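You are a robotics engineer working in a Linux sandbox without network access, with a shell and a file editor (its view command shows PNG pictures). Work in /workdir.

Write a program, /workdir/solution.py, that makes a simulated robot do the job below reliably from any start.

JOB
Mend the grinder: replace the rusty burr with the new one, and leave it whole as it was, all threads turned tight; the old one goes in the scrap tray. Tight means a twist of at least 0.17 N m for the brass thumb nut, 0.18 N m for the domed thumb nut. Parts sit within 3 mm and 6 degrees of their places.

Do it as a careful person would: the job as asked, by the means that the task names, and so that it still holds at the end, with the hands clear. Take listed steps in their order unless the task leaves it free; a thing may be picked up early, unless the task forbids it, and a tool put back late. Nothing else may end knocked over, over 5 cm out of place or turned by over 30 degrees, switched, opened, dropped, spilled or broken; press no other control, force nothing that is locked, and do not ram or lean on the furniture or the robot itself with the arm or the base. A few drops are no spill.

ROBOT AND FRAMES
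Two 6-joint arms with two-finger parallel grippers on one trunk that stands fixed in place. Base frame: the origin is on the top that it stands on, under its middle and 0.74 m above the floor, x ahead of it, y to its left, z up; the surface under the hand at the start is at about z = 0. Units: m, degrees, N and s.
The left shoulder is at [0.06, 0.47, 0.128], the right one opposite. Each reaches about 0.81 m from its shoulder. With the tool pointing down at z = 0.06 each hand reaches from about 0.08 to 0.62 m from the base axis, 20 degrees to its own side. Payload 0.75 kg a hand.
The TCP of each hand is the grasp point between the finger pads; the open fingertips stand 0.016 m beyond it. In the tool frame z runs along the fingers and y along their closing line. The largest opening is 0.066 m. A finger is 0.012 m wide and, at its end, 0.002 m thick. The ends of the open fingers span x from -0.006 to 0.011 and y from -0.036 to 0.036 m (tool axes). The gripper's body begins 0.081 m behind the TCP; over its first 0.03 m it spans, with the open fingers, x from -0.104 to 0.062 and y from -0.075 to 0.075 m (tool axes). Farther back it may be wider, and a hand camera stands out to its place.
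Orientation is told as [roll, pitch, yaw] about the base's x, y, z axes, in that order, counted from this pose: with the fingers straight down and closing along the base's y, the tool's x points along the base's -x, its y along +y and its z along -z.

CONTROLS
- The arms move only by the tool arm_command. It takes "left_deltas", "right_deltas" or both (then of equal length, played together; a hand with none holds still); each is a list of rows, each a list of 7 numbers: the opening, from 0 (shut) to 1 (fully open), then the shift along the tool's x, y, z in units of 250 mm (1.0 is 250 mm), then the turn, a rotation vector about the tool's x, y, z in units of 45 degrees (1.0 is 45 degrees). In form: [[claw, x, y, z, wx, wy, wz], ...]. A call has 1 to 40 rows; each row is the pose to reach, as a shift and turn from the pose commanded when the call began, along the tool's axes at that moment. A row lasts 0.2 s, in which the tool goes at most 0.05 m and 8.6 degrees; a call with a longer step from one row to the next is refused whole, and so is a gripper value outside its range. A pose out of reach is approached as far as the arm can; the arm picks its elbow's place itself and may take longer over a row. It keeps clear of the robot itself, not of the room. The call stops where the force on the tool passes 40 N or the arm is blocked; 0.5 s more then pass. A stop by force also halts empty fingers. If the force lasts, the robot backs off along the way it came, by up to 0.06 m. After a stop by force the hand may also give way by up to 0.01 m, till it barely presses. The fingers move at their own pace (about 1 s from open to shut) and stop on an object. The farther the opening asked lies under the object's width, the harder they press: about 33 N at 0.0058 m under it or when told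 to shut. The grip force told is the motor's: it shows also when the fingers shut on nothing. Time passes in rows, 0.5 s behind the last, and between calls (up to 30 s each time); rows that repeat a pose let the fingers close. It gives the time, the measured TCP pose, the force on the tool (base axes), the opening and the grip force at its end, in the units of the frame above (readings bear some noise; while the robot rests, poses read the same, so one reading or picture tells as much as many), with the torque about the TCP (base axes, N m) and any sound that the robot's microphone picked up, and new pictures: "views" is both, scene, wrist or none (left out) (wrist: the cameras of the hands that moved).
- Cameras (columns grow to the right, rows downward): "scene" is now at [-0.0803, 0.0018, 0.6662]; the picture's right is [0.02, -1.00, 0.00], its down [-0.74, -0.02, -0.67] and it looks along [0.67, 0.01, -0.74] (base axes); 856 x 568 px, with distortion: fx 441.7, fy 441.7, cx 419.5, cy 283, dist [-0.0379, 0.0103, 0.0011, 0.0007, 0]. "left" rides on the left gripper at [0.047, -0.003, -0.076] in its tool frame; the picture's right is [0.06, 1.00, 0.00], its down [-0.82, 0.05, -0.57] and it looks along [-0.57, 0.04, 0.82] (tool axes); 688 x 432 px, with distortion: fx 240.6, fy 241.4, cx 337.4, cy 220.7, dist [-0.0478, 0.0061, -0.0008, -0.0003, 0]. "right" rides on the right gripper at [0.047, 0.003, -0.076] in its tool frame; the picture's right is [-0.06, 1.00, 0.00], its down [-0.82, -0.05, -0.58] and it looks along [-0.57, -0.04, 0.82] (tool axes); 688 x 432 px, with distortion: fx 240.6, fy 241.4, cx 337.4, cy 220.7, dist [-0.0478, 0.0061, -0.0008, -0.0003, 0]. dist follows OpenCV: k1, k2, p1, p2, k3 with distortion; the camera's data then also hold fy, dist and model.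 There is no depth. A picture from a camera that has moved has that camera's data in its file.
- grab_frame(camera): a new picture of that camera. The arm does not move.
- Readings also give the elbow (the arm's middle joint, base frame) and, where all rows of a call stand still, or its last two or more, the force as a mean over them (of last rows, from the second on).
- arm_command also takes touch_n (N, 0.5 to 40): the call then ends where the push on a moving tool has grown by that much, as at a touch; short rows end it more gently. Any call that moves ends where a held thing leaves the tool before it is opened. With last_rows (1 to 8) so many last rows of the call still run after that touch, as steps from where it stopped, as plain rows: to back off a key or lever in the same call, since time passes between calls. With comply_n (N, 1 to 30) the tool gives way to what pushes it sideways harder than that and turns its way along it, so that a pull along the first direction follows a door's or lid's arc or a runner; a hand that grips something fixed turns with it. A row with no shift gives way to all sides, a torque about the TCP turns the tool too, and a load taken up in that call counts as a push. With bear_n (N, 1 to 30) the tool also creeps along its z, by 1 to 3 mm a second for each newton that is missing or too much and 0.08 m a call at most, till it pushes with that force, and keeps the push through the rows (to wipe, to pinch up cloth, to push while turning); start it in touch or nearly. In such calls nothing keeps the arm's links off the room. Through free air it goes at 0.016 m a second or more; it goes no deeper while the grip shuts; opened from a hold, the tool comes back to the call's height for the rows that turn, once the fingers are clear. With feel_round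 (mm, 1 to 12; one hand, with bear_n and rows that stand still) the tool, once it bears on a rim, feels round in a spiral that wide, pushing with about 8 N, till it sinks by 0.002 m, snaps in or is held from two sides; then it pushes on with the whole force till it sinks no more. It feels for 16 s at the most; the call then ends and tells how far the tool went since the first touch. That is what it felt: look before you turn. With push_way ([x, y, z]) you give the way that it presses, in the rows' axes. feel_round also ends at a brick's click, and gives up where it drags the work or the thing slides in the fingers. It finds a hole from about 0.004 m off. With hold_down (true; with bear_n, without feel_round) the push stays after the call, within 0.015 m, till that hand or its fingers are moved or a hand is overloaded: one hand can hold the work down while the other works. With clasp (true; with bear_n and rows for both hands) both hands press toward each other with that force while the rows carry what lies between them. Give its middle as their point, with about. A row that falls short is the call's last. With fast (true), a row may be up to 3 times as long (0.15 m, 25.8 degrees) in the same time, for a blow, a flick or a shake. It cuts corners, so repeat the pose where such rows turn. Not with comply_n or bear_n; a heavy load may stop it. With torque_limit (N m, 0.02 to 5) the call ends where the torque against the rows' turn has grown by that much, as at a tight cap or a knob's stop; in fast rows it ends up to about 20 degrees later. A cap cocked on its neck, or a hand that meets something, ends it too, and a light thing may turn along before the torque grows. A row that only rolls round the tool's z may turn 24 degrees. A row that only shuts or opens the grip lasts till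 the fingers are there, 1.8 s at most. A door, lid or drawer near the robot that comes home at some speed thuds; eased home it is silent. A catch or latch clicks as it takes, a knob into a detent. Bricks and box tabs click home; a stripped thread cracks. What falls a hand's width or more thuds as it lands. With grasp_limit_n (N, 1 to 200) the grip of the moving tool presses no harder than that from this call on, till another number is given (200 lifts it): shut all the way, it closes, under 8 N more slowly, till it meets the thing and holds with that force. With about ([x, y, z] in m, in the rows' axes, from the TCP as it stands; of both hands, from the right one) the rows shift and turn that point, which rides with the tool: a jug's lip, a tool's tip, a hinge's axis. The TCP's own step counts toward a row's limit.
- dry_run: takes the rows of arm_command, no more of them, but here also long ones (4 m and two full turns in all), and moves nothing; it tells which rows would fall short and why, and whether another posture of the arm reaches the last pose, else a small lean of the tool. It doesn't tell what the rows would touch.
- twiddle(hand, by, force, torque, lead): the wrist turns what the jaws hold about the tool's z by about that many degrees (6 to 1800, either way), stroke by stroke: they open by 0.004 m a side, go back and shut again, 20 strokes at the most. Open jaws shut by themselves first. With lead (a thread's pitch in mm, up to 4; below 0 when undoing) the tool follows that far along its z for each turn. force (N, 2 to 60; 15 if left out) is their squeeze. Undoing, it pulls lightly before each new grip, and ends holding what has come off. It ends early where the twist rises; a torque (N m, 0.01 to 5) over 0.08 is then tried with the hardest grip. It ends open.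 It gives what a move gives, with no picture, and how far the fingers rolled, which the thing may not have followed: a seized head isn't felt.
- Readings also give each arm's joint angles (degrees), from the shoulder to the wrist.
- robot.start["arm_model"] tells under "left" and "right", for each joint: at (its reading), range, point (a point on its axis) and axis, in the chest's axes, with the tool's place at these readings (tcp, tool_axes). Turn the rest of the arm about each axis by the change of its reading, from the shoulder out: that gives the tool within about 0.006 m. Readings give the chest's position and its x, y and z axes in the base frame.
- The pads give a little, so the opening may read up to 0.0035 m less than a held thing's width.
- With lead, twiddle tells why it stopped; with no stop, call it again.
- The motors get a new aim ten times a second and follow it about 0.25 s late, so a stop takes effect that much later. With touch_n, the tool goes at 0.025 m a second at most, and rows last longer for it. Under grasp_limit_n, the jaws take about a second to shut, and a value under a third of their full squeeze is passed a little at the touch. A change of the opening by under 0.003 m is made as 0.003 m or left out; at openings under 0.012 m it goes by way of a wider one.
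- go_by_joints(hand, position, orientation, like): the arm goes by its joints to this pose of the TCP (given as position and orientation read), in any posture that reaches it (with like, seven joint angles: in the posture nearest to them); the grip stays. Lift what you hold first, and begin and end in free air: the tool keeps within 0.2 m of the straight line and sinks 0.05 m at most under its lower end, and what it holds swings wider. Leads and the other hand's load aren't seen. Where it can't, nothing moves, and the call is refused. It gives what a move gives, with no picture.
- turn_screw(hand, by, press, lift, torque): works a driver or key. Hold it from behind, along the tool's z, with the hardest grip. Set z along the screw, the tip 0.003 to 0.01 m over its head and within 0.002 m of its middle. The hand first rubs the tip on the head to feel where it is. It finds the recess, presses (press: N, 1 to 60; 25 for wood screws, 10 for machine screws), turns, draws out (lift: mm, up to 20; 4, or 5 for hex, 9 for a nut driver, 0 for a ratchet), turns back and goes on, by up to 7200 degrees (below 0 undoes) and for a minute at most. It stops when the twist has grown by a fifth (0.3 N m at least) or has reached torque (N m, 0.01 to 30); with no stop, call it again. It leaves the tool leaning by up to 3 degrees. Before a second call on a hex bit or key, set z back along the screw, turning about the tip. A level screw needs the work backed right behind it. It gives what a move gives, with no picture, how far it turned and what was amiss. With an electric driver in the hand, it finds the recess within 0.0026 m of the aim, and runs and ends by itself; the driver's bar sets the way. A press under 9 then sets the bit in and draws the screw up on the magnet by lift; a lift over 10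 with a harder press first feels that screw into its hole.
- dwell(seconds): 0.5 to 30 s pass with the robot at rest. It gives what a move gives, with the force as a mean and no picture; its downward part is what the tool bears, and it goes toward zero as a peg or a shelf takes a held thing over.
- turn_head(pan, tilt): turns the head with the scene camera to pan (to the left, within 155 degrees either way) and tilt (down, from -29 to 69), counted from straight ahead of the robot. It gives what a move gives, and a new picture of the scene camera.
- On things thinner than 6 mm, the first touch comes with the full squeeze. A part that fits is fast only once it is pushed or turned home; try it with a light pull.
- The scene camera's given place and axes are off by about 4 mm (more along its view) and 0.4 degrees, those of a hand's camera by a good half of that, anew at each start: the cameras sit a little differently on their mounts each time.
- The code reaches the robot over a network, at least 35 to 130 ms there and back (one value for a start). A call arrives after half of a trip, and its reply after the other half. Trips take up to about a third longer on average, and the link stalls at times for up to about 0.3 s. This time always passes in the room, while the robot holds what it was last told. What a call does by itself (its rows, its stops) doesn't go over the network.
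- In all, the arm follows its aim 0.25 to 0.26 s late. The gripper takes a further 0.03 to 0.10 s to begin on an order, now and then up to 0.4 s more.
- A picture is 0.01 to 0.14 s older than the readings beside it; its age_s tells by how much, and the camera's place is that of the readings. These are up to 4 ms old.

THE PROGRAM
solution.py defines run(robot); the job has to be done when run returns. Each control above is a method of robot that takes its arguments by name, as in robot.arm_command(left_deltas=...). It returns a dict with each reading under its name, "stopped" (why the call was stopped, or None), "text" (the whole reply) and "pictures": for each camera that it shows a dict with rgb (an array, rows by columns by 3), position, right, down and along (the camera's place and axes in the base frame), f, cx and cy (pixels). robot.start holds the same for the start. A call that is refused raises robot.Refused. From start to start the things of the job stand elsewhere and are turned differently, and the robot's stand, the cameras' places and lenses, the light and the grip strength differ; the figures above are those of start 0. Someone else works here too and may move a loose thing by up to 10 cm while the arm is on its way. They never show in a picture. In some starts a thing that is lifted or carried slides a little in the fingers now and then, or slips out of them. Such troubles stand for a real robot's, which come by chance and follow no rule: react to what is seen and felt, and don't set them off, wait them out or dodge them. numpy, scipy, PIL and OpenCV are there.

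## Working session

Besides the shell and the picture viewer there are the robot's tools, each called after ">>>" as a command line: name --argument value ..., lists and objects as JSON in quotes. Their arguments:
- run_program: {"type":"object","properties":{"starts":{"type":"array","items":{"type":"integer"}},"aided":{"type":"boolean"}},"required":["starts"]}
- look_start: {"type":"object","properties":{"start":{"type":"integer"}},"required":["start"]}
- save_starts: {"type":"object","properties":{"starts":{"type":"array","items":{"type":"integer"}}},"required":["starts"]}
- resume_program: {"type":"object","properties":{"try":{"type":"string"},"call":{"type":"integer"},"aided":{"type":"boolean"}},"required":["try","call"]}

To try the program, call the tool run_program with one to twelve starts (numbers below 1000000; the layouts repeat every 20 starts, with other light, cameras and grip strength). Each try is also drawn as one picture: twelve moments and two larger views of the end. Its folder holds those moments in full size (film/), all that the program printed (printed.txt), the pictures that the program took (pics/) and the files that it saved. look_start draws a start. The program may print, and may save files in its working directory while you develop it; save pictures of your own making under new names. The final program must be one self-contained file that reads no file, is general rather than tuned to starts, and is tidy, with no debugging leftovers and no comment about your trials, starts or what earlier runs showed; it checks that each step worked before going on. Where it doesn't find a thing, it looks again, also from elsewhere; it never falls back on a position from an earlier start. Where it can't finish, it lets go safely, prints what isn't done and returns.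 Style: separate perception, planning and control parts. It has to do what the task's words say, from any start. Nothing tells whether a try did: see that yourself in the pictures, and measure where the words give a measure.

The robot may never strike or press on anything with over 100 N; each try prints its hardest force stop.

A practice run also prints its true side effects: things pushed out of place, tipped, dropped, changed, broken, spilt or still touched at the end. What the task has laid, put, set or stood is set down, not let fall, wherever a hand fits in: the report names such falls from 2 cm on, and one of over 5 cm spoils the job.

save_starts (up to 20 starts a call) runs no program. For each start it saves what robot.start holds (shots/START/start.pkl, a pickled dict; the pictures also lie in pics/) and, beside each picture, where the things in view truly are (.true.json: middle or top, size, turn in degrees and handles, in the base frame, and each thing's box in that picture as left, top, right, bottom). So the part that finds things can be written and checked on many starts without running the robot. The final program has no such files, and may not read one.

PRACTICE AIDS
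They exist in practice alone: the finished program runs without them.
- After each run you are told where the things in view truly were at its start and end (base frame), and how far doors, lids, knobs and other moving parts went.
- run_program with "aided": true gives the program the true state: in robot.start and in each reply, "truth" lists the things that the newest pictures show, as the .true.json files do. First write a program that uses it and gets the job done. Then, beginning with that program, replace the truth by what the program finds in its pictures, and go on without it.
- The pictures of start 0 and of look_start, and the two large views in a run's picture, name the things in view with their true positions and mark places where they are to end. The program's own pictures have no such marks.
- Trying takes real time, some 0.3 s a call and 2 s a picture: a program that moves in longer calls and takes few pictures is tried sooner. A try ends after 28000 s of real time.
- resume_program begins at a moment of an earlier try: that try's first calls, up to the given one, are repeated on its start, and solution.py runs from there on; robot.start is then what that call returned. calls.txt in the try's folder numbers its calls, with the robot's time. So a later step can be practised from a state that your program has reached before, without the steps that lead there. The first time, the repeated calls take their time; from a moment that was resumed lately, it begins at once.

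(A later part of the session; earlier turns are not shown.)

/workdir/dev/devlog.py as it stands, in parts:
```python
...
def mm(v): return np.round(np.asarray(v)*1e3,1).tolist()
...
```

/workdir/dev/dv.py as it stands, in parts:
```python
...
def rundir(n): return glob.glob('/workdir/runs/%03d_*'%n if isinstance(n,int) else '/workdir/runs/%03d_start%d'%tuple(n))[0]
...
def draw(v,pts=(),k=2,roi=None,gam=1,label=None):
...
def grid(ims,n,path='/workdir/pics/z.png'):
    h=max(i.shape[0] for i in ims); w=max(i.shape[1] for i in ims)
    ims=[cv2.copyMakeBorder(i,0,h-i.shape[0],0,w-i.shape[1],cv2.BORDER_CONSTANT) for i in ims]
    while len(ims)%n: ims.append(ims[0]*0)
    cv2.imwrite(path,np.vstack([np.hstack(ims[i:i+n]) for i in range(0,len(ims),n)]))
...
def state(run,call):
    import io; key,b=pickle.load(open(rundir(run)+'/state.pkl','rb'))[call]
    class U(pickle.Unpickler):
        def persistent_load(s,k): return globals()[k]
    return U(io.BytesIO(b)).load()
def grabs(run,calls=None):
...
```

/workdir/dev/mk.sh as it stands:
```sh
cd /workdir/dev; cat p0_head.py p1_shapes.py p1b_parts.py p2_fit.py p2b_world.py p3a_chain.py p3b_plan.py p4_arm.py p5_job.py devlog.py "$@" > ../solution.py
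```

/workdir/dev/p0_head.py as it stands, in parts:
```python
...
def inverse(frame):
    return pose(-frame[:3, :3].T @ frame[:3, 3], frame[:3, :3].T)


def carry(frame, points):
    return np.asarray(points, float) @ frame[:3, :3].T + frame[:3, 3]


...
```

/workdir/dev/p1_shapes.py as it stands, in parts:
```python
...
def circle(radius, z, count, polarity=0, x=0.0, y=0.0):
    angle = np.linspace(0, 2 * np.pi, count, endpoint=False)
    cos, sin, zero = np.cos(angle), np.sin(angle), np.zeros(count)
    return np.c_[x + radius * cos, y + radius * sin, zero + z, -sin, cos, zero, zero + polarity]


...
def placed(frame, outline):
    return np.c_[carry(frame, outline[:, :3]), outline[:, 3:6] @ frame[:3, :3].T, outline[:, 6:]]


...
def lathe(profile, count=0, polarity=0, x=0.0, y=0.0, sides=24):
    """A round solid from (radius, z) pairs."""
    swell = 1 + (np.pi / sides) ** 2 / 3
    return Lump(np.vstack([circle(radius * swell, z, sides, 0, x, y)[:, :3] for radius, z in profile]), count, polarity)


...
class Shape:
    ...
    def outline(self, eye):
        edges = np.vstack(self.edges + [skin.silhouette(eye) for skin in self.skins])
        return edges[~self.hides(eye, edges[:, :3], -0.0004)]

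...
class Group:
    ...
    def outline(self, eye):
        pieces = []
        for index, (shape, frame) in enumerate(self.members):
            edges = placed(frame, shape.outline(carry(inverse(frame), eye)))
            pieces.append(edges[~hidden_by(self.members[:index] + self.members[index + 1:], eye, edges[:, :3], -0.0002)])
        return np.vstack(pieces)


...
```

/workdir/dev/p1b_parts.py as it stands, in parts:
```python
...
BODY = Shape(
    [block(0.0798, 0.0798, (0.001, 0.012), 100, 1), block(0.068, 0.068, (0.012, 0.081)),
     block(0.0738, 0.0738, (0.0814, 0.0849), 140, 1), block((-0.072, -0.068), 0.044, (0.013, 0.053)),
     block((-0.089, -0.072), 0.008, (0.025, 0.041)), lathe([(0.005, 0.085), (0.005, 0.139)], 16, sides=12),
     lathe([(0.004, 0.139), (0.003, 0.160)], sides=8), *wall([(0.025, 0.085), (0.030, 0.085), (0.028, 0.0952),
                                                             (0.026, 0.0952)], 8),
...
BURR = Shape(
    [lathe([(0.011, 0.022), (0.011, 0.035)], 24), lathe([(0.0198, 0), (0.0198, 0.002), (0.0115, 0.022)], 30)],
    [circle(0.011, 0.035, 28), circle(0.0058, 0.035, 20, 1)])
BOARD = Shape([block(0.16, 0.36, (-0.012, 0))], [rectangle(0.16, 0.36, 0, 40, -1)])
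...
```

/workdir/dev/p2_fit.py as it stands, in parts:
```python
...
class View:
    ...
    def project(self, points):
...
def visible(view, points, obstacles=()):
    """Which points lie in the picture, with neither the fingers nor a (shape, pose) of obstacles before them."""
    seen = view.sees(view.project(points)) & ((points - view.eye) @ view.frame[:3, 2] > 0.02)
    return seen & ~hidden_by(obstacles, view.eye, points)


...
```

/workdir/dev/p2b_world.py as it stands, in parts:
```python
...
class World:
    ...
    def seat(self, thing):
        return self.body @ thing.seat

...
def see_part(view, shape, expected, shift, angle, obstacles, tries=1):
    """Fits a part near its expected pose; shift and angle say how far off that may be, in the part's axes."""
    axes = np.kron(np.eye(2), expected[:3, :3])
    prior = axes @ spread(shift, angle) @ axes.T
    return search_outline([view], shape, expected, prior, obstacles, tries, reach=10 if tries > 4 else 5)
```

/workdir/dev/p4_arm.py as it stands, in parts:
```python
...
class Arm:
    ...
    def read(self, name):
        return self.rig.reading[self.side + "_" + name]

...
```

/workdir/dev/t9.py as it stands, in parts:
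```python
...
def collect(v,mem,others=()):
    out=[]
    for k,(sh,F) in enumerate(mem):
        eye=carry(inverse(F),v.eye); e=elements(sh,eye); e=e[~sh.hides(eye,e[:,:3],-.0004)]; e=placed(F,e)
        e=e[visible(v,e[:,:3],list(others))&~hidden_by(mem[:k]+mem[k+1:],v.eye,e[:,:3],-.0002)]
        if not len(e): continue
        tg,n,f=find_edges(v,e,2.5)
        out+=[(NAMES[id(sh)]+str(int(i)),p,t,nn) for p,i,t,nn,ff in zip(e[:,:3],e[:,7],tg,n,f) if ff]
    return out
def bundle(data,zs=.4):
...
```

>>> run_program --starts '[0,1,6,16,17,2]' --aided true

```text
start 0: the program ran to its end; ended at 453 s after 220 calls; force stops 0; side effects: cm nut1 is still touched; picture: runs/015_start0/film.png
truly, at the start (base frame, m): grounds drawer middle [0.272, 0.11, 0.045], turned -90.0 degrees; burr middle [0.287, 0.322, 0.03], turned -175.0 degrees; iron hopper middle [0.295, 0.11, 0.124], turned -90.0 degrees; crank middle [0.295, 0.067, 0.169], turned -90.0 degrees; brass thumb nut middle [0.238, 0.167, 0.109], turned -90.0 degrees; brass thumb nut middle [0.352, 0.053, 0.109], turned -90.0 degrees; domed thumb nut middle [0.295, 0.11, 0.173], turned -90.0 degrees; rusty burr middle [0.295, 0.11, 0.115], turned -90.0 degrees; scrap top [0.28, -0.315, 0.004], turned -90.0 degrees; coffee grinder middle [0.295, 0.11, 0.092], turned -90.0 degrees; grinder parts board middle [0.355, 0.11, 0.006], turned -90.0 degrees; scrap tray middle [0.28, -0.315, 0.011], turned -90.0 degrees; grinder leaflet middle [0.648, 0.134, 0.133], turned -87.0 degrees
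truly, at the end (base frame, m): grounds drawer middle [0.271, 0.11, 0.045], turned -90.0 degrees; burr middle [0.287, 0.322, 0.03], turned -175.0 degrees; iron hopper middle [0.295, 0.111, 0.124], turned -90.0 degrees; crank middle [0.326, 0.428, 0.03], turned 0.0 degrees; brass thumb nut middle [0.223, 0.266, 0.02], turned 142.0 degrees; brass thumb nut middle [0.354, 0.053, 0.131], turned 35.0 degrees; domed thumb nut middle [0.45, 0.174, 0.022], turned 136.0 degrees; rusty burr middle [0.295, 0.11, 0.115], turned -90.0 degrees; scrap top [0.28, -0.315, 0.004], turned -90.0 degrees; coffee grinder middle [0.295, 0.11, 0.092], turned -90.0 degrees; grinder parts board middle [0.355, 0.11, 0.006], turned -90.0 degrees; grinder leaflet middle [0.648, 0.134, 0.133], turned -87.0 degrees; scrap tray middle [0.28, -0.315, 0.011], turned -90.0 degrees
FAILED at call 220 Trouble('there is no way to put the rear brass nut down')
cpu 42

start 1: the program ran to its end; ended at 675 s after 468 calls; force stops 0; side effects: cm burr is still touched; picture: runs/015_start1/film.png
truly, at the start (base frame, m): grounds drawer middle [0.271, 0.01, 0.045], turned -90.0 degrees; burr middle [0.348, -0.119, 0.03], turned -44.0 degrees; iron hopper middle [0.295, 0.01, 0.124], turned -90.0 degrees; crank middle [0.295, -0.033, 0.169], turned -90.0 degrees; brass thumb nut middle [0.238, 0.067, 0.109], turned -90.0 degrees; brass thumb nut middle [0.352, -0.047, 0.109], turned -90.0 degrees; domed thumb nut middle [0.295, 0.01, 0.173], turned -90.0 degrees; rusty burr middle [0.295, 0.01, 0.115], turned -90.0 degrees; scrap top [0.28, -0.415, 0.004], turned -90.0 degrees; coffee grinder middle [0.295, 0.01, 0.092], turned -90.0 degrees; grinder parts board middle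 [0.355, 0.01, 0.006], turned -90.0 degrees; scrap tray middle [0.28, -0.415, 0.011], turned -90.0 degrees; grinder leaflet middle [0.672, -0.104, 0.133], turned -90.0 degrees
truly, at the end (base frame, m): grounds drawer middle [0.272, 0.01, 0.045], turned -90.0 degrees; burr middle [0.297, 0.011, 0.19], turned -69.0 degrees; iron hopper middle [0.298, -0.257, 0.039], turned -90.0 degrees; crank middle [0.445, 0.239, 0.03], turned 0.0 degrees; brass thumb nut middle [0.235, 0.328, 0.02], turned 11.0 degrees; brass thumb nut middle [0.42, -0.168, 0.02], turned -19.0 degrees; domed thumb nut middle [0.417, 0.163, 0.022], turned 174.0 degrees; rusty burr middle [0.278, -0.412, 0.022], turned -134.0 degrees; scrap top [0.28, -0.415, 0.004], turned -90.0 degrees; coffee grinder middle [0.296, 0.01, 0.092], turned -90.0 degrees; grinder parts board middle [0.355, 0.01, 0.006], turned -90.0 degrees; grinder leaflet middle [0.672, -0.104, 0.133], turned -90.0 degrees
FAILED at call 468 Trouble('the new burr does not go onto its seat')
cpu 42

start 6: the program ran to its end; ended at 550 s after 285 calls; force stops 0; side effects: none; picture: runs/015_start6/film.png
truly, at the start (base frame, m): grounds drawer middle [0.272, -0.04, 0.045], turned -90.0 degrees; burr middle [0.3, 0.172, 0.03], turned -88.0 degrees; iron hopper middle [0.295, -0.04, 0.124], turned -90.0 degrees; crank middle [0.295, -0.083, 0.169], turned -90.0 degrees; brass thumb nut middle [0.238, 0.017, 0.109], turned -90.0 degrees; brass thumb nut middle [0.352, -0.097, 0.109], turned -90.0 degrees; domed thumb nut middle [0.295, -0.04, 0.173], turned -90.0 degrees; rusty burr middle [0.295, -0.04, 0.115], turned -90.0 degrees; scrap top [0.28, -0.465, 0.004], turned -90.0 degrees; scrap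 tray middle [0.28, -0.465, 0.011], turned -90.0 degrees; coffee grinder middle [0.295, -0.04, 0.092], turned -90.0 degrees; grinder parts board middle [0.355, -0.04, 0.006], turned -90.0 degrees
truly, at the end (base frame, m): grounds drawer middle [0.272, -0.04, 0.045], turned -90.0 degrees; burr middle [0.3, 0.172, 0.03], turned -88.0 degrees; iron hopper middle [0.292, -0.225, 0.039], turned -90.0 degrees; crank middle [0.442, -0.3, 0.03], turned -90.0 degrees; brass thumb nut middle [0.284, -0.346, 0.02], turned -145.0 degrees; brass thumb nut middle [0.351, -0.349, 0.02], turned -159.0 degrees; domed thumb nut middle [0.429, -0.195, 0.022], turned 108.0 degrees; rusty burr middle [0.295, -0.04, 0.115], turned -90.0 degrees; scrap top [0.28, -0.465, 0.004], turned -90.0 degrees; coffee grinder middle [0.295, -0.04, 0.092], turned -90.0 degrees; grinder parts board middle [0.355, -0.04, 0.006], turned -90.0 degrees; scrap tray middle [0.28, -0.465, 0.011], turned -90.0 degrees
the rusty burr is not at its place
FAILED at call 285 Trouble('the rusty burr was not found')
cpu 44

start 16: the program ran to its end; ended at 1274 s after 816 calls; force stops 0; side effects: none; picture: runs/015_start16/film.png
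truly, at the start (base frame, m): grounds drawer middle [0.272, 0.06, 0.045], turned -90.0 degrees; burr middle [0.43, 0.068, 0.03], turned -137.0 degrees; iron hopper middle [0.295, 0.06, 0.124], turned -90.0 degrees; crank middle [0.295, 0.017, 0.169], turned -90.0 degrees; brass thumb nut middle [0.238, 0.117, 0.109], turned -90.0 degrees; brass thumb nut middle [0.352, 0.003, 0.109], turned -90.0 degrees; domed thumb nut middle [0.295, 0.06, 0.173], turned -90.0 degrees; rusty burr middle [0.295, 0.06, 0.115], turned -90.0 degrees; scrap top [0.28, -0.365, 0.004], turned -90.0 degrees; coffee grinder middle [0.295, 0.06, 0.092], turned -90.0 degrees; grinder parts board middle [0.355, 0.06, 0.006], turned -90.0 degrees; scrap tray middle [0.28, -0.365, 0.011], turned -90.0 degrees; grinder leaflet middle [0.661, -0.009, 0.133], turned -95.0 degrees
truly, at the end (base frame, m): grounds drawer middle [0.272, 0.06, 0.045], turned -90.0 degrees; burr middle [0.296, 0.06, 0.115], turned 166.0 degrees; iron hopper middle [0.296, 0.06, 0.124], turned -90.0 degrees; crank middle [0.293, 0.017, 0.169], turned -94.0 degrees; brass thumb nut middle [0.239, 0.117, 0.109], turned 73.0 degrees; brass thumb nut middle [0.353, 0.003, 0.109], turned 22.0 degrees; domed thumb nut middle [0.296, 0.06, 0.173], turned -124.0 degrees; rusty burr middle [0.284, -0.363, 0.022], turned -119.0 degrees; scrap top [0.28, -0.365, 0.004], turned -90.0 degrees; scrap tray middle [0.28, -0.365, 0.011], turned -90.0 degrees
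DONE
cpu 68

start 17: the program ran to its end; ended at 690 s after 436 calls; force stops 0; side effects: cm burr is still touched; picture: runs/015_start17/film.png
truly, at the start (base frame, m): grounds drawer middle [0.222, -0.04, 0.045], turned -90.0 degrees; burr middle [0.273, 0.1, 0.03], turned 38.0 degrees; iron hopper middle [0.245, -0.04, 0.124], turned -90.0 degrees; crank middle [0.245, -0.083, 0.169], turned -90.0 degrees; brass thumb nut middle [0.188, 0.017, 0.109], turned -90.0 degrees; brass thumb nut middle [0.302, -0.097, 0.109], turned -90.0 degrees; domed thumb nut middle [0.245, -0.04, 0.173], turned -90.0 degrees; rusty burr middle [0.245, -0.04, 0.115], turned -90.0 degrees; scrap top [0.23, -0.465, 0.004], turned -90.0 degrees; coffee grinder middle [0.245, -0.04, 0.092], turned -90.0 degrees; scrap tray middle [0.23, -0.465, 0.011], turned -90.0 degrees; grinder parts board middle [0.305, -0.04, 0.006], turned -90.0 degrees; grinder leaflet middle [0.608, -0.054, 0.133], turned -93.0 degrees
truly, at the end (base frame, m): grounds drawer middle [0.222, -0.04, 0.045], turned -90.0 degrees; burr middle [0.246, -0.041, 0.194], turned 55.0 degrees; iron hopper middle [0.346, -0.234, 0.039], turned -90.0 degrees; crank middle [0.226, -0.325, 0.03], turned -90.0 degrees; brass thumb nut middle [0.367, 0.14, 0.02], turned -23.0 degrees; brass thumb nut middle [0.406, -0.112, 0.02], turned -72.0 degrees; domed thumb nut middle [0.199, -0.237, 0.022], turned 80.0 degrees; rusty burr middle [0.232, -0.464, 0.022], turned -148.0 degrees; scrap top [0.23, -0.465, 0.004], turned -90.0 degrees; coffee grinder middle [0.245, -0.04, 0.092], turned -90.0 degrees; grinder parts board middle [0.305, -0.04, 0.006], turned -90.0 degrees; scrap tray middle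 [0.23, -0.465, 0.011], turned -90.0 degrees; grinder leaflet middle [0.608, -0.054, 0.133], turned -93.0 degrees
FAILED at call 436 Trouble('the new burr does not go onto its seat')
cpu 49

start 2: the program ran to its end; ended at 725 s after 479 calls; force stops 0; side effects: cm burr is still touched; picture: runs/015_start2/film.png
truly, at the start (base frame, m): grounds drawer middle [0.272, 0.06, 0.045], turned -90.0 degrees; burr middle [0.329, -0.094, 0.03], turned -141.0 degrees; iron hopper middle [0.295, 0.06, 0.124], turned -90.0 degrees; crank middle [0.295, 0.017, 0.169], turned -90.0 degrees; brass thumb nut middle [0.238, 0.117, 0.109], turned -90.0 degrees; brass thumb nut middle [0.352, 0.003, 0.109], turned -90.0 degrees; domed thumb nut middle [0.295, 0.06, 0.173], turned -90.0 degrees; rusty burr middle [0.295, 0.06, 0.115], turned -90.0 degrees; scrap top [0.28, -0.365, 0.004], turned -90.0 degrees; coffee grinder middle [0.295, 0.06, 0.092], turned -90.0 degrees; grinder parts board middle [0.355, 0.06, 0.006], turned -90.0 degrees; scrap tray middle [0.28, -0.365, 0.011], turned -90.0 degrees; grinder leaflet middle [0.652, 0.102, 0.133], turned -96.0 degrees
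truly, at the end (base frame, m): grounds drawer middle [0.272, 0.06, 0.045], turned -90.0 degrees; burr middle [0.293, 0.064, 0.205], turned 75.0 degrees; iron hopper middle [0.288, 0.251, 0.039], turned -89.0 degrees; crank middle [0.453, 0.113, 0.03], turned -91.0 degrees; brass thumb nut middle [0.274, 0.368, 0.02], turned 21.0 degrees; brass thumb nut middle [0.397, 0.03, 0.02], turned -77.0 degrees; domed thumb nut middle [0.438, 0.231, 0.022], turned -136.0 degrees; rusty burr middle [0.289, -0.361, 0.022], turned -120.0 degrees; scrap top [0.28, -0.365, 0.004], turned -90.0 degrees; coffee grinder middle [0.295, 0.06, 0.092], turned -90.0 degrees; grinder parts board middle [0.355, 0.06, 0.006], turned -90.0 degrees; scrap tray middle [0.28, -0.365, 0.011], turned -90.0 degrees; grinder leaflet middle [0.652, 0.102, 0.133], turned -96.0 degrees
the rear brass nut slipped out of the hand
the new burr slipped out of the hand
FAILED at call 479 Trouble('the new burr does not go onto its seat')
cpu 53
```

```bash
cd /workdir; cat > tr.sh <<'E'
# usage: tr.sh run start from to [exclude-regex]
awk -v a=$3 -v b=$4 '$1>=a && $1<=b' /workdir/runs/$1_start$2/trace.txt | grep -Ev "${5:-zzzz}" | sed -E 's/ +/ /g; s/, /,/g; s/(front|rear) brass nut/\1/; s/move miss/mv/' | cut -c1-${W:-150}
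E
grep BRING runs/015_start16/trace.txt | tr '\n' ';'; echo; sh tr.sh 015 16 395 560 " fix |move miss|TAKE"
```

```text
19 BRING domed nut aside t 58.9;82 BRING crank aside t 179.4;112 BRING front brass nut aside t 213.2;185 BRING rear brass nut aside t 364.8;265 BRING hopper aside t 523.5;300 BRING rusty burr tray t 561.5;333 BRING new burr seat t 606.2;488 BRING hopper seat t 741.8;533 BRING rear brass nut seat t 783.4;633 BRING front brass nut seat t 956.5;708 BRING crank seat t 1109.2;747 BRING domed nut seat t 1147.3;
396 load 0.50/32 0.50/32 0.22/15 0.30/21 H [-0.8,0.3,38.4] rel [-0.4,-0.2,84.1] [-0.1,-0.2,-59.9] TRUE d=[2,4,5] tilt 1 yaw 164.0
411 lowered 50.6 p [298.3,60.8,186.0] F [-0.3,-0.4,11.7] Tz 0.01 w 20.8/33
412 load 0.35/23 0.37/24 0.21/14 0.13/9 H [-0.5,-0.1,38.8] rel [-0.5,-0.2,50.8] [-0.1,-0.7,-59.9] TRUE d=[3,2,4] tilt 6 yaw 165.0
420 wiggle False p [298.5,61.3,185.6] F [-6.3,7.8,-1.5] Tz -0.02 w 20.8/34
423 load 0.39/25 0.40/26 0.22/15 0.23/16 H [-0.7,0.2,39.1] rel [0.1,0.6,84.9] [-0.4,-0.9,-58.8] TRUE d=[2,3,3] tilt 6 yaw 166.0
426 load 0.38/24 0.38/25 0.23/16 0.22/16 H [-0.8,0.2,39.1] rel [0.4,0.7,82.7] [0.2,-0.2,-60.1] TRUE d=[3,3,4] tilt 7 yaw 165.0
440 lowered 52.0 p [298.3,61.0,188.1] F [2.1,-4.3,9.0] Tz 0.02 w 20.8/33
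441 load 0.37/24 0.19/13 0.23/16 0.20/14 H [-0.5,-0.1,38.2] rel [-0.6,0.0,53.0] [0.0,0.4,-59.9] TRUE d=[2,2,5] tilt 7 yaw 165.0
449 wiggle False p [299.0,61.1,187.7] F [0.2,-1.7,9.2] Tz -0.02 w 20.8/33
451 load 0.38/24 0.42/27 0.52/34 0.25/18 H [-2.7,0.5,42.3] rel [1.1,-1.1,81.4] [0.2,1.0,-58.8] TRUE d=[4,1,1] tilt 6 yaw 166.0
454 load 0.50/33 0.50/33 0.24/17 0.26/18 H [-2.5,0.4,42.2] rel [-0.1,0.5,82.5] [0.0,0.1,-60.0] TRUE d=[3,0,1] tilt 5 yaw 165.0
483 lowered 0.1 p [297.2,62.5,139.3] F [0.9,-1.6,13.1] Tz 0.06 w 20.8/33
484 load 0.44/16 0.35/9 0.27/7 0.26/9 H [-2.2,0.3,42.8] rel [0.2,-0.8,-0.2] [-0.5,-0.7,-59.7] TRUE d=[2,1,-1] tilt 0 yaw 166.0
488 sight new burr True 0.51/37 [0.4,0.3,0.9] TRUE d=[3,2,0] tilt 0 yaw 166.0
488 BRING hopper seat t 741.8
491 travel left miss [0.0,-1.4,2.0] q [46.0,-4.0,117.0,-2.0,66.0,-42.0] p [285.6,248.6,111.4] F [2.5,-3.4,0.9] Tz 0.03 w 32.8/0
492 sight hopper True 0.66/116 [285.3,250.4,12.2] [0.0,-0.0,-0.0] TRUE d=[0,1,0] tilt 0 yaw -90.0
494 sight hopper True 0.63/105 [284.9,250.4,12.2] [0.0,-0.0,-0.0] TRUE d=[0,1,0] tilt 0 yaw -90.0
496 sight hopper True 0.55/78 [284.7,250.4,12.6] [0.0,0.0,-0.0] TRUE d=[0,1,1] tilt 0 yaw -90.0
502 load 0.48/62 0.54/69 0.33/44 0.32/42 H [0.3,0.3,51.7] rel [-13.9,189.8,-64.1] [-0.1,-0.0,-0.3] TRUE d=[0,1,0] tilt 0 yaw -90.0
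504 travel left miss [0.6,-0.9,-0.1] q [61.0,26.0,52.0,-2.0,102.0,-26.0] p [298.7,59.5,236.7] F [-4.0,8.4,-10.0] Tz -0.01 w 20.2/33
505 load 0.58/75 0.58/75 0.32/43 0.25/35 H [0.5,0.2,51.5] rel [0.9,-0.0,87.7] [0.3,-0.4,-0.6] TRUE d=[3,2,1] tilt 1 yaw -91.0
507 load 0.66/85 0.66/85 0.30/39 0.21/29 H [0.5,0.2,51.5] rel [0.7,-1.5,45.6] [0.6,0.4,0.1] TRUE d=[3,1,1] tilt 1 yaw -90.0
509 load 0.64/83 0.64/82 0.31/40 0.24/32 H [0.5,0.2,51.5] rel [-0.2,0.1,47.8] [0.0,0.1,0.1] TRUE d=[3,2,1] tilt 0 yaw -90.0
528 lowered 0.6 p [298.0,60.5,149.2] F [2.7,-5.4,3.1] Tz -0.04 w 20.2/33
529 load 0.55/62 0.47/55 0.33/26 0.28/22 H [1.0,1.2,51.1] rel [1.2,0.5,0.8] [0.3,-1.4,0.4] TRUE d=[4,1,1] tilt 0 yaw -90.0
533 sight hopper True 0.67/109 [-0.1,0.3,0.4] [0.0,0.0,-0.0] TRUE d=[3,1,0] tilt 0 yaw -90.0
533 BRING rear seat t 783.4
537 travel left miss [2.1,-2.0,4.4] q [41.0,25.0,82.0,-1.0,71.0,43.0] p [423.2,172.1,80.2] F [1.3,-0.6,2.5] Tz 0.01 w 34.0/0
538 sight rear True 0.78/56 [421.2,175.2,12.8] TRUE d=[1,3,1] tilt 0 yaw 42.0
543 sight rear True 0.74/53 [420.9,175.1,13.0] TRUE d=[1,3,1] tilt 0 yaw 42.0
548 sight rear True 0.78/53 [420.6,175.0,12.2] TRUE d=[1,3,0] tilt 0 yaw 42.0
553 load 0.84/36 0.84/36 0.39/17 0.18/8 H [-1.4,-0.2,16.6] rel [64.7,172.2,-67.1] [0.1,0.1,74.7] TRUE d=[1,3,0] tilt 0 yaw 42.0
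555 travel left miss [0.5,-1.0,4.6] q [59.0,45.0,36.0,-2.0,98.0,54.0] p [354.3,3.2,145.2] F [-6.0,9.7,-3.4] Tz -0.02 w 23.1/33
556 load 0.77/33 0.77/34 0.20/9 0.27/12 H [-1.5,-0.1,16.8] rel [0.6,-1.6,27.2] [-0.8,-1.1,67.3] TRUE d=[3,1,0] tilt 1 yaw 35.0
```

```bash
cd /workdir; sh tr.sh 015 16 333 396 " fix |move miss"; sh tr.sh 015 6 255 275 "move miss"; cd dev; cat > t11.py <<'E'
from dv import *
def show(run,calls,shape,k=4,half=55,gam=.7,which=None):
    ims=[]
    for v in grabs(run,calls):
        fits=v.d.get('fits')
        if not fits: continue
        f=max(fits,key=lambda f:f[3]); F=f[2]; o=placed(F,shape.outline(carry(inverse(F),v.eye))); o=o[visible(v,o[:,:3])]; c=v.project(carry(F,shape.middle)); c=np.clip(c,half,[688-half,432-half])
        ims.append(draw(v,[o],k=k,roi=(c[0]-half,c[1]-half,c[0]+half,c[1]+half),gam=gam,label='%d %.2f'%(v.i,f[3])))
    return ims
if __name__=='__main__':
    grid(show((15,16),range(333,398),BURR,k=3)[:8]+show((15,16),[454],BURR,k=3)+show((15,6),range(262,275),BURR,k=3)[:3],4)
E
python t11.py
```

```text
333 sight rusty burr True 0.67/64 [283.2,-363.4,12.1] TRUE d=[-1,0,8] tilt 0 yaw -119.0
333 BRING new burr seat t 606.2
333 TAKE new burr left lean 0 t 606.2
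334 travel right miss [1.6,0.5,-2.6] q [1.0,-29.0,107.0,-1.0,101.0,1.0] p [261.7,-469.6,287.4] F [-1.1,0.2,-2.7] Tz 0.05 w 31.9/0
336 travel left miss [-0.8,2.7,-5.0] q [48.0,42.0,51.0,-2.0,87.0,50.0] p [431.7,75.2,96.3] F [-5.6,6.4,-2.5] Tz 0.02 w 31.1/0
337 sight new burr True 0.78/74 [430.8,71.0,17.2] TRUE d=[1,3,5] tilt 0 yaw -137.0
343 sight new burr True 0.69/66 [431.9,69.7,19.3] TRUE d=[2,2,7] tilt 0 yaw -137.0
345 sight new burr True 0.64/58 [430.8,70.8,16.2] TRUE d=[1,3,4] tilt 0 yaw -137.0
350 load 0.51/33 0.51/33 0.33/22 0.16/11 H [-0.6,0.1,38.7] rel [133.0,9.9,-59.9] [0.8,-0.3,-0.1] TRUE d=[1,2,4] tilt 0 yaw -137.0
352 travel left miss [1.0,-1.2,-2.7] q [61.0,25.0,57.0,-1.0,99.0,3.0] p [299.4,60.0,220.0] F [5.2,-8.6,2.2] Tz 0.0 w 20.8/32
353 load 0.45/29 0.45/29 0.22/15 0.19/13 H [-1.0,0.3,39.3] rel [0.9,-1.2,83.7] [0.2,0.2,-60.2] TRUE d=[2,2,4] tilt 1 yaw 163.0
358 load 0.49/32 0.52/34 0.20/14 0.21/14 H [-1.2,0.2,39.2] rel [0.5,-0.6,85.1] [-0.3,-0.5,-59.8] TRUE d=[3,2,4] tilt 1 yaw 163.0
381 lowered 4.6 p [297.5,62.6,140.8] F [-2.4,3.9,10.2] Tz 0.03 w 20.8/33
382 load 0.44/21 0.45/21 0.29/10 0.23/8 H [-0.8,0.3,38.9] rel [-0.6,1.8,5.2] [0.0,-0.0,-59.7] TRUE d=[3,3,5] tilt 3 yaw 164.0
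390 wiggle False p [297.6,62.5,140.1] F [-4.1,8.9,0.5] Tz -0.06 w 20.8/33
394 load 0.50/32 0.52/33 0.16/11 0.27/19 H [-0.8,0.1,38.5] rel [-1.9,1.3,90.0] [-0.6,-0.7,-58.6] TRUE d=[1,3,5] tilt 1 yaw 166.0
396 load 0.50/32 0.50/32 0.22/15 0.30/21 H [-0.8,0.3,38.4] rel [-0.4,-0.2,84.1] [-0.1,-0.2,-59.9] TRUE d=[2,4,5] tilt 1 yaw 164.0
260 lowered -1.0 p [284.8,-230.4,72.6] F [-2.6,-2.2,10.7] Tz -0.01 w 20.1/33
264 sight hopper True 0.77/138 [284.9,-229.3,10.6] [-0.0,0.0,0.0] TRUE d=[-7,-4,-1] tilt 0 yaw -90.0
264 BRING rusty burr tray t 506.9
264 TAKE rusty burr right lean 0 t 506.9
267 travel right miss [0.9,-0.9,-1.6] q [63.0,28.0,57.0,-5.0,94.0,-0.0] p [293.5,-42.9,194.9] F [-2.8,-5.8,-1.9] Tz -0.01 w 31.2/0
268 fix [-0.3,-0.0,0.2] [0.2,0.0,-0.1] 0.74 200
268 sight rusty burr False 0.33/22 [0.0,0.0,0.0] TRUE d=[-2,-2,-1] tilt 0 yaw -90.0
269 fix [0.1,-0.0,0.0] [0.1,-0.0,-0.0] 0.74 199
269 sight rusty burr False 0.32/21 [0.0,0.0,0.0] TRUE d=[-2,-2,-1] tilt 0 yaw -90.0
271 travel right miss [-0.6,0.2,-0.8] q [1.0,-27.0,103.0,-4.0,104.0,-2.0] p [259.8,-469.8,289.2] F [4.2,0.2,2.1] Tz 0.04 w 31.2/0
272 guesses rusty burr [('0.71',[532.0,79.0,1.0],0),('0.67',[517.0,77.0,13.0],0),('0.61',[335.0,-337.0,15.0],0),('0.56',[420.0,-246.0,13.0],0)] TRUE d
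273 travel right miss [1.7,-2.1,-4.4] q [63.0,22.0,72.0,-5.0,85.0,-0.0] p [282.3,-68.9,158.8] F [-2.5,-6.2,-1.7] Tz 0.01 w 31.2/0
274 guesses rusty burr [('0.50',[421.0,-244.0,13.0],0),('0.44',[449.0,492.0,2.0],0),('0.44',[479.0,127.0,11.0],0),('0.41',[500.0,-188.0,12.0],0)] TRUE
```

View /workdir/pics/z.png

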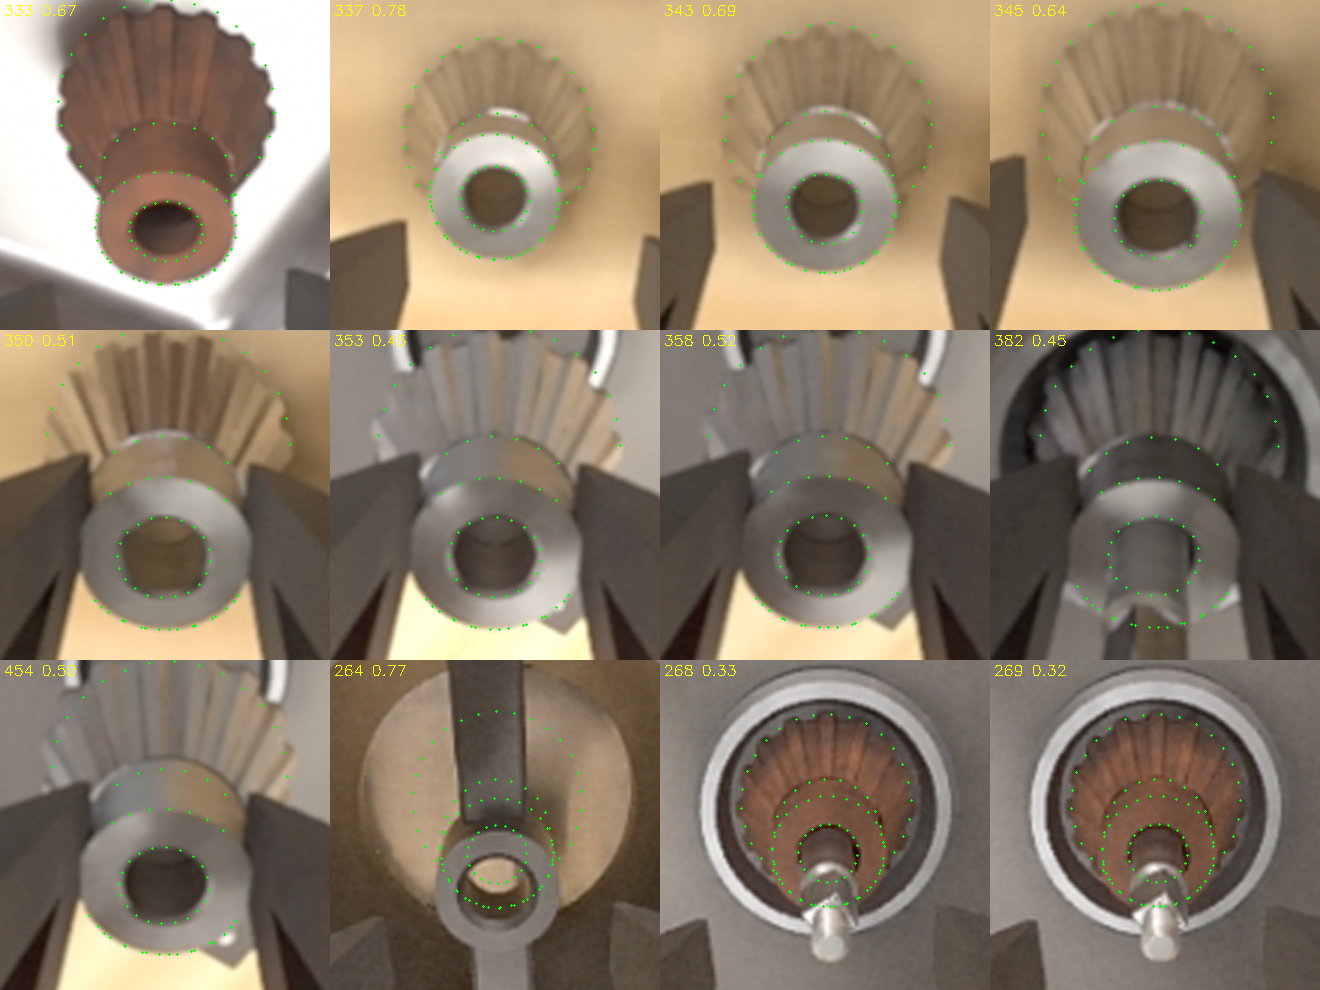

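```bash
cd /workdir/dev; cat > t12.py <<'E'
from t9 import *
import re
def calls(run,pat):
    return [int(l.split()[0]) for l in open(rundir(run)+'/trace.txt') if re.search(pat,l)]
def brings(run): return [(int(l.split()[0]),' '.join(l.split()[2:-3]),l.split()[-3]) for l in open(rundir(run)+'/trace.txt') if ' BRING ' in l]
if __name__=='__main__':
  for s in (1,2,6,16,17):
    run=(15,s); c0=[c for c,n,g in brings(run) if n=='rusty burr'][0]; W=state(run,c0).world; data=[]
    for v in grabs(run,[c for c in calls(run,'sight rusty burr') if c>c0][:3]):
        data.append((v,collect(v,[(BODY,W.body),(BURR,W.seat(W.old_burr))])))
    bundle(data,.3)
E
sed -i 's/find_edges(v,e,2.5)/find_edges(v,e,3)/' t9.py; python t12.py
```

```text
mad 0.095 cam shift along view [-0.2 -0.1 -0.1]
BODY0(95) -0.01/-0.02; BODY1(73) -0.01/-0.00; BODY2(8) 0.02/-0.04; BODY3(24) -0.11/-0.22; BODY5(228) 0.09/-0.06; BODY6(13) 0.01/0.01; BURR0(58) 0.45/0.25; BURR1(38) 0.45/-0.04; BURR2(46) 0.50/0.10; BURR3(32) -0.12/0.01;
mad 0.117 cam shift along view [-0.1  0.1  0.2]
BODY0(92) -0.07/-0.14; BODY1(74) -0.10/-0.11; BODY2(9) -0.02/-0.01; BODY3(24) -0.09/-0.12; BODY4(10) -0.05/-0.00; BODY5(196) -0.08/-0.17; BODY6(14) -0.16/-0.00; BURR0(69) 0.36/0.31; BURR1(39) 0.41/0.19; BURR2(54) 0.47/0.04; BURR3(47) -0.04/0.01;
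mad 0.078 cam shift along view [-0.6 -0.6]
BODY0(74) 0.05/0.04; BODY1(76) -0.00/0.03; BODY2(14) -0.05/-0.09; BODY3(16) -0.02/-0.08; BODY5(176) 0.23/-0.03; BODY6(10) -0.06/0.00; BURR0(40) 0.53/0.10; BURR1(26) 0.47/-0.04; BURR2(42) 0.62/0.03; BURR3(22) -0.01/0.03;
mad 0.109 cam shift along view [-0.1 -0.1 -0.1]
BODY0(94) -0.01/-0.01; BODY1(78) 0.00/-0.01; BODY2(10) -0.18/-0.07; BODY3(24) -0.01/-0.07; BODY5(200) 0.09/-0.03; BODY6(13) -0.01/0.00; BURR0(61) -0.04/0.15; BURR1(37) -0.01/0.09; BURR2(50) 0.02/-0.02; BURR3(42) 0.20/-0.05;
mad 0.075 cam shift along view [-0.6 -0.5 -0.5]
BODY0(100) 0.05/0.02; BODY1(94) 0.03/0.01; BODY2(7) -0.12/-0.03; BODY3(24) -0.08/-0.16; BODY5(237) 0.24/0.03; BODY6(12) 0.06/0.01; BURR0(37) 0.54/0.06; BURR1(39) 0.55/0.02; BURR2(43) 0.62/0.02; BURR3(32) 0.07/-0.00;
```

```bash
cd /workdir/dev; python - <<'E'
s=open('p1b_parts.py').read()
s=s.replace("[lathe([(0.011, 0.022), (0.011, 0.035)], 24), lathe([(0.0198, 0), (0.0198, 0.002), (0.0115, 0.022)], 30)]","[lathe([(0.0116, 0.022), (0.0116, 0.035)], 24), lathe([(0.0198, 0), (0.0198, 0.002), (0.012, 0.022)], 24)]")
s=s.replace("[circle(0.011, 0.035, 28), circle(0.0058, 0.035, 20, 1)]","[circle(0.0116, 0.035, 32), circle(0.0063, 0.035, 20, 1)]")
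open('p1b_parts.py','w').write(s)
E
python t12.py | grep -o "BURR.*"; cat > t13.py <<'E'
from t12 import *
import time
for s in (1,2,6,16,17):
    run=(15,s); out=[]
    for v in grabs(run,calls(run,'sight (new|rusty) burr True')):
        F=v.d['fits'][0][2]
        if F[2,3]>.05: continue
        m=see_part(v,BURR,F,.004,[.7,.7,.01],[],6); out.append('%.1f>%.1f(%.2f)'%(F[2,3]*1e3,m.frame[2,3]*1e3,m.share))
    print(s,*out)
    c0=[c for c,n,g in brings(run) if n=='new burr']
    if not c0: continue
    out=[]
    for v in grabs(run,[c for c in calls(run,' load ') if c>c0[0]][:9]):
        F=max(v.d['fits'],key=lambda f:f[3])[2]; tool=v.frame@inverse(v.d['mount'])
        m=see_part(v,BURR,F,.003,[1.2,1.2,.01],[],6); out.append('%s(%.2f)'%(mm((inverse(tool)@m.frame)[:3,3]),m.share))
    print('   ',*out)
E
python t13.py
```

```text
BURR0(67) -0.08/0.24; BURR1(41) -0.00/-0.02; BURR2(54) 0.03/0.08; BURR3(29) -0.18/-0.02;
BURR0(80) -0.15/0.32; BURR1(42) 0.01/0.23; BURR2(61) 0.06/0.01; BURR3(36) -0.01/0.00;
BURR0(42) 0.06/0.06; BURR1(27) -0.01/0.00; BURR2(38) 0.23/-0.05; BURR3(17) 0.07/0.01;
BURR0(78) -0.19/0.22; BURR1(42) -0.22/0.09; BURR2(54) 0.23/-0.07; BURR3(37) 0.30/-0.03;
BURR0(50) 0.03/0.05; BURR1(39) 0.09/0.05; BURR2(50) 0.13/-0.06; BURR3(22) 0.01/0.00;
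1 6.6>1.3(0.64) 16.5>11.1(0.71) 15.9>10.6(0.64) 15.5>11.5(0.64)
    [4.7, 0.4, 41.1](0.57) [2.7, -0.0, 43.6](0.78) [2.6, 0.2, 43.8](0.76) [2.8, -0.1, 43.6](0.75) [6.5, 0.3, 40.4](0.45) [6.9, 0.4, 39.5](0.52) [7.4, 0.2, 38.7](0.45) [7.0, 0.3, 39.8](0.45) [7.4, 0.3, 39.1](0.47)
2 10.5>5.9(0.62) 17.7>13.1(0.68) 17.8>13.5(0.71) 17.1>13.7(0.70) 11.5>14.4(0.52) 11.7>12.9(0.52) 12.2>12.7(0.51)
    [8.7, -0.5, 41.2](0.66) [8.4, -0.1, 41.5](0.76) [-1.3, 0.1, 43.4](0.43) [-0.5, 0.0, 42.2](0.38) [-0.8, 0.3, 42.7](0.42) [-0.4, 0.2, 42.1](0.37) [-0.4, 0.2, 42.2](0.39) [-1.6, 0.7, 44.2](0.35) [-2.2, 0.5, 44.8](0.41)
6
16 16.7>11.1(0.72) 12.1>7.8(0.67) 17.2>11.4(0.71) 19.3>14.4(0.66) 16.2>11.5(0.74)
    [-1.8, 0.2, 41.5](0.63) [-2.0, 0.6, 41.5](0.50) [-2.4, 0.3, 42.2](0.61) [-1.9, 0.4, 40.8](0.27) [-2.8, 0.4, 42.1](0.70) [-2.3, 0.3, 41.2](0.66) [-0.0, -0.4, 39.2](0.35) [-1.0, -0.1, 40.8](0.37) [-1.4, -0.2, 41.3](0.32)
17 14.7>9.7(0.62) 16.2>11.1(0.83) 16.4>11.8(0.81) 15.3>11.6(0.74)
    [2.4, -0.6, 44.0](0.75) [2.1, -0.3, 44.2](0.65) [5.4, -0.6, 41.8](0.44) [5.2, -0.6, 42.4](0.49) [5.3, -0.7, 42.3](0.45) [6.0, -0.5, 40.6](0.46) [5.4, -0.3, 40.9](0.44) [4.8, -0.3, 41.4](0.45) [3.5, -0.6, 41.4](0.43)
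```

```bash
cd /workdir; for s in 1 17 2; do echo == $s; awk '/BRING new burr/{f=1} f' runs/015_start$s/trace.txt | grep -E "load|lowered|wiggle|>>" | head -8 | sed -E 's/ +/ /g; s/, /,/g; s/load [0-9./ ]*H/H/' | cut -c1-130; done; echo; awk '/BRING rear brass nut aside/{f=1} /BRING hopper/{f=0} f' runs/015_start2/trace.txt | grep -v " fix " | tail -22 | sed -E 's/ +/ /g; s/, /,/g' | cut -c1-170
```

```text
== 1
340 H [5.1,0.2,39.4] rel [53.1,-131.8,-59.1] [-0.1,0.2,-0.0] TRUE d=[1,-5,3] tilt 0 yaw -45.0
343 H [5.1,0.2,39.3] rel [-0.5,0.3,84.7] [-0.7,-0.4,-15.1] TRUE d=[0,-5,4] tilt 1 yaw -60.0
346 H [4.9,0.3,39.7] rel [-0.3,1.4,84.1] [0.3,0.0,-15.4] TRUE d=[0,-5,4] tilt 0 yaw -60.0
351 H [5.0,0.2,39.5] rel [0.4,-0.1,85.0] [-0.0,-0.2,-15.4] TRUE d=[0,-5,5] tilt 0 yaw -60.0
365 lowered 56.0 p [296.4,6.1,192.7] F [0.6,1.2,11.7] Tz 0.0 w 21.0/33
366 H [6.7,0.3,39.3] rel [-0.2,-0.5,56.3] [0.6,-0.3,-15.1] TRUE d=[1,-5,5] tilt 10 yaw -63.0
374 wiggle False p [296.9,5.8,192.8] F [-4.9,-9.2,-2.8] Tz 0.01 w 21.0/33
376 H [6.8,0.4,39.1] rel [-0.2,-1.5,87.1] [1.2,-0.4,-12.6] TRUE d=[0,-5,5] tilt 9 yaw -61.0
== 17
300 H [3.7,-0.3,41.1] rel [25.8,142.9,-62.4] [0.4,0.1,-0.2] TRUE d=[-6,9,3] tilt 0 yaw 44.0
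303 H [3.9,-0.4,40.9] rel [0.2,0.6,87.5] [0.4,0.3,1.0] TRUE d=[-3,7,4] tilt 1 yaw 45.0
321 lowered 56.5 p [242.5,-33.3,194.4] F [1.7,-3.5,8.1] Tz 0.01 w 21.1/33
322 H [4.6,-0.6,42.1] rel [0.5,-2.6,55.5] [-1.1,-0.1,0.6] TRUE d=[-3,5,3] tilt 11 yaw 47.0
330 wiggle False p [243.0,-34.0,195.1] F [-1.2,-0.3,7.5] Tz -0.03 w 21.1/33
332 H [5.1,-0.6,41.6] rel [2.2,-3.2,87.6] [-1.4,-0.4,2.2] TRUE d=[-2,6,3] tilt 12 yaw 50.0
335 H [5.1,-0.8,41.8] rel [-0.7,0.9,82.2] [0.4,0.4,0.7] TRUE d=[-3,5,3] tilt 14 yaw 48.0
347 lowered 53.8 p [241.8,-32.4,192.8] F [0.4,-3.9,7.1] Tz -0.02 w 20.8/33
== 2
321 H [9.9,-0.6,38.6] rel [30.8,-158.7,-57.4] [-0.1,-0.3,0.3] TRUE d=[-5,-5,5] tilt 0 yaw -137.0
324 H [10.0,-0.3,38.6] rel [0.1,2.1,87.2] [0.3,0.1,-0.1] TRUE d=[-4,-5,5] tilt 1 yaw -138.0
325 >> stopped in row 1 (right hand): the held thing left the tool; the commanded pose is now the measured one
345 H [-1.2,0.1,42.4] rel [40.0,120.6,-64.9] [-0.0,0.3,-0.0] TRUE d=[-2,3,-4] tilt 9 yaw -134.0
348 H [-1.4,0.0,42.6] rel [0.8,0.2,89.9] [0.4,-0.6,-149.4] TRUE d=[1,-3,-6] tilt 10 yaw 76.0
350 H [-1.4,0.0,42.7] rel [0.4,0.3,83.6] [0.0,-0.4,-149.7] TRUE d=[0,-3,-5] tilt 10 yaw 76.0
364 lowered 47.9 p [293.7,60.8,187.6] F [2.8,-4.1,9.7] Tz 0.01 w 20.8/33
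365 H [-1.4,0.5,42.8] rel [1.2,-0.5,48.1] [0.4,-0.7,-149.7] TRUE d=[1,-2,-5] tilt 10 yaw 76.0

214 sight rear brass nut True 0.77/55 [-0.2,0.2,5.2] TRUE d=[-1,1,1] tilt 0 yaw 19.0
217 roll 18 -75.0 p [350.6,3.6,132.2] F [-1.8,1.2,-1.6] Tz -0.01 w 34.8/0 yaw -83
218 sight rear brass nut True 0.65/47 [-0.2,0.0,5.6] TRUE d=[-1,1,1] tilt 0 yaw -121.0
223 roll 18 -75.0 p [351.2,3.1,131.1] F [5.7,-9.5,1.0] Tz 0.0 w 34.8/0 yaw -83
224 sight rear brass nut True 0.74/53 [-0.1,-0.0,6.1] TRUE d=[-1,1,0] tilt 0 yaw 99.0
228 roll 12 -75.0 p [352.4,3.3,126.3] F [3.7,-5.1,0.7] Tz 0.01 w 34.3/0 yaw -82
229 sight rear brass nut True 0.76/54 [-0.2,-0.0,6.5] TRUE d=[-1,1,0] tilt 0 yaw -109.0
231 roll 6 -75.0 p [351.0,3.6,125.8] F [-0.1,-0.5,0.4] Tz 0.02 w 34.8/0 yaw -83
232 roll 3 -75.0 p [350.7,4.1,126.3] F [-1.3,1.2,-0.2] Tz -0.02 w 23.2/33 yaw -9
235 pull True p [350.4,4.5,130.5] F [-5.1,7.4,-3.2] Tz 0.02 w 23.2/34
236 move miss [-0.3,0.8,-0.4] p [350.1,5.2,141.5] F [-4.3,7.8,-2.8] Tz 0.06 w 23.2/33
237 load 0.71/30 0.71/30 0.38/16 0.07/3 H [-0.2,0.1,18.0] rel [-0.9,1.6,22.5] [0.3,0.1,75.6] TRUE d=[-2,1,0] tilt 1 yaw 39.0
238 >> heard: thud | stopped in row 5 (left hand): the held thing left the tool; the commanded pose is now the measured one
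239 travel left miss [-1.7,1.0,-1.0] q [-1.0,-31.0,108.0,2.0,99.0,-0.0] p [258.2,470.9,289.0] F [3.8,0.6,1.0] Tz 0.04 w 0.0/26
240 guesses rear brass nut [('0.48',[491.0,-276.0,11.0],0),('0.47',[436.0,156.0,12.0],0),('0.44',[323.0,-399.0,-1.0],0),('0.43',[550.0,-36.0,2.0],0)] TRUE d=[94,-306,-1] 
241 travel left miss [0.2,1.6,-2.9] q [48.0,27.0,65.0,1.0,86.0,-11.0] p [391.4,105.0,160.1] F [-4.4,5.2,-1.7] Tz 0.0 w 0.0/26
242 guesses rear brass nut [('0.69',[254.0,-380.0,0.0],0),('0.60',[257.0,-366.0,3.0],0),('0.58',[230.0,-568.0,-1.0],0),('0.58',[156.0,-568.0,1.0],0)] TRUE d=[-143,-410,-1
243 travel left miss [0.1,0.5,-2.6] q [47.0,37.0,48.0,1.0,93.0,-12.0] p [421.8,84.7,160.3] F [-5.1,5.8,-2.1] Tz 0.03 w 0.0/26
244 guesses rear brass nut [('0.98',[396.0,32.0,9.0],0),('0.76',[253.0,-580.0,-1.0],0),('0.66',[285.0,-405.0,2.0],0),('0.58',[184.0,-576.0,0.0],0)] TRUE d=[-1,2,-3] tilt 
245 travel left miss [0.5,1.5,-3.3] q [-2.0,-31.0,109.0,3.0,98.0,-1.0] p [260.4,471.4,286.7] F [3.5,0.0,1.8] Tz 0.01 w 0.0/26
246 travel right miss [1.0,-1.1,-6.1] q [47.0,48.0,40.0,15.0,86.0,-72.0] p [424.6,-16.5,108.6] F [-7.5,-6.7,-2.0] Tz -0.03 w 65.9/0
247 sight rear brass nut True 0.86/62 [398.8,27.6,8.7] TRUE d=[2,-2,-3] tilt 180 yaw -77.0
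```

```bash
cd /workdir/dev; cat > t14.py <<'E'
from t12 import *
ims=[]
def crop(v,p,half=28,k=6,gam=.7):
    c=np.clip(v.project(p),half,[688-half,432-half]); return draw(v,[],k=k,roi=(int(c[0])-half,int(c[1])-half,int(c[0])+half,int(c[1])+half),gam=gam)
if __name__=='__main__':
  for run,cs in (((15,16),[350]),((15,1),[340,366]),((15,17),[300,322])):
    for v in grabs(run,cs):
        F=max(v.d['fits'],key=lambda f:f[3])[2]; ims.append(crop(v,carry(F,[0,0,.035])))
  W=state((15,1),10).world if 0 else None
  for run in ((15,1),(15,17),(15,2)):
    c0=[c for c,n,g in brings(run) if n=='rusty burr'][0]; W=state(run,c0).world
    v=grabs(run,[c for c in calls(run,' load ') if c>c0][:1])[0]; ims.append(crop(v,carry(W.body,[0,0,.125]),42,4))
  grid(ims,4)
E
python t14.py && echo ok
```

```text
ok
```

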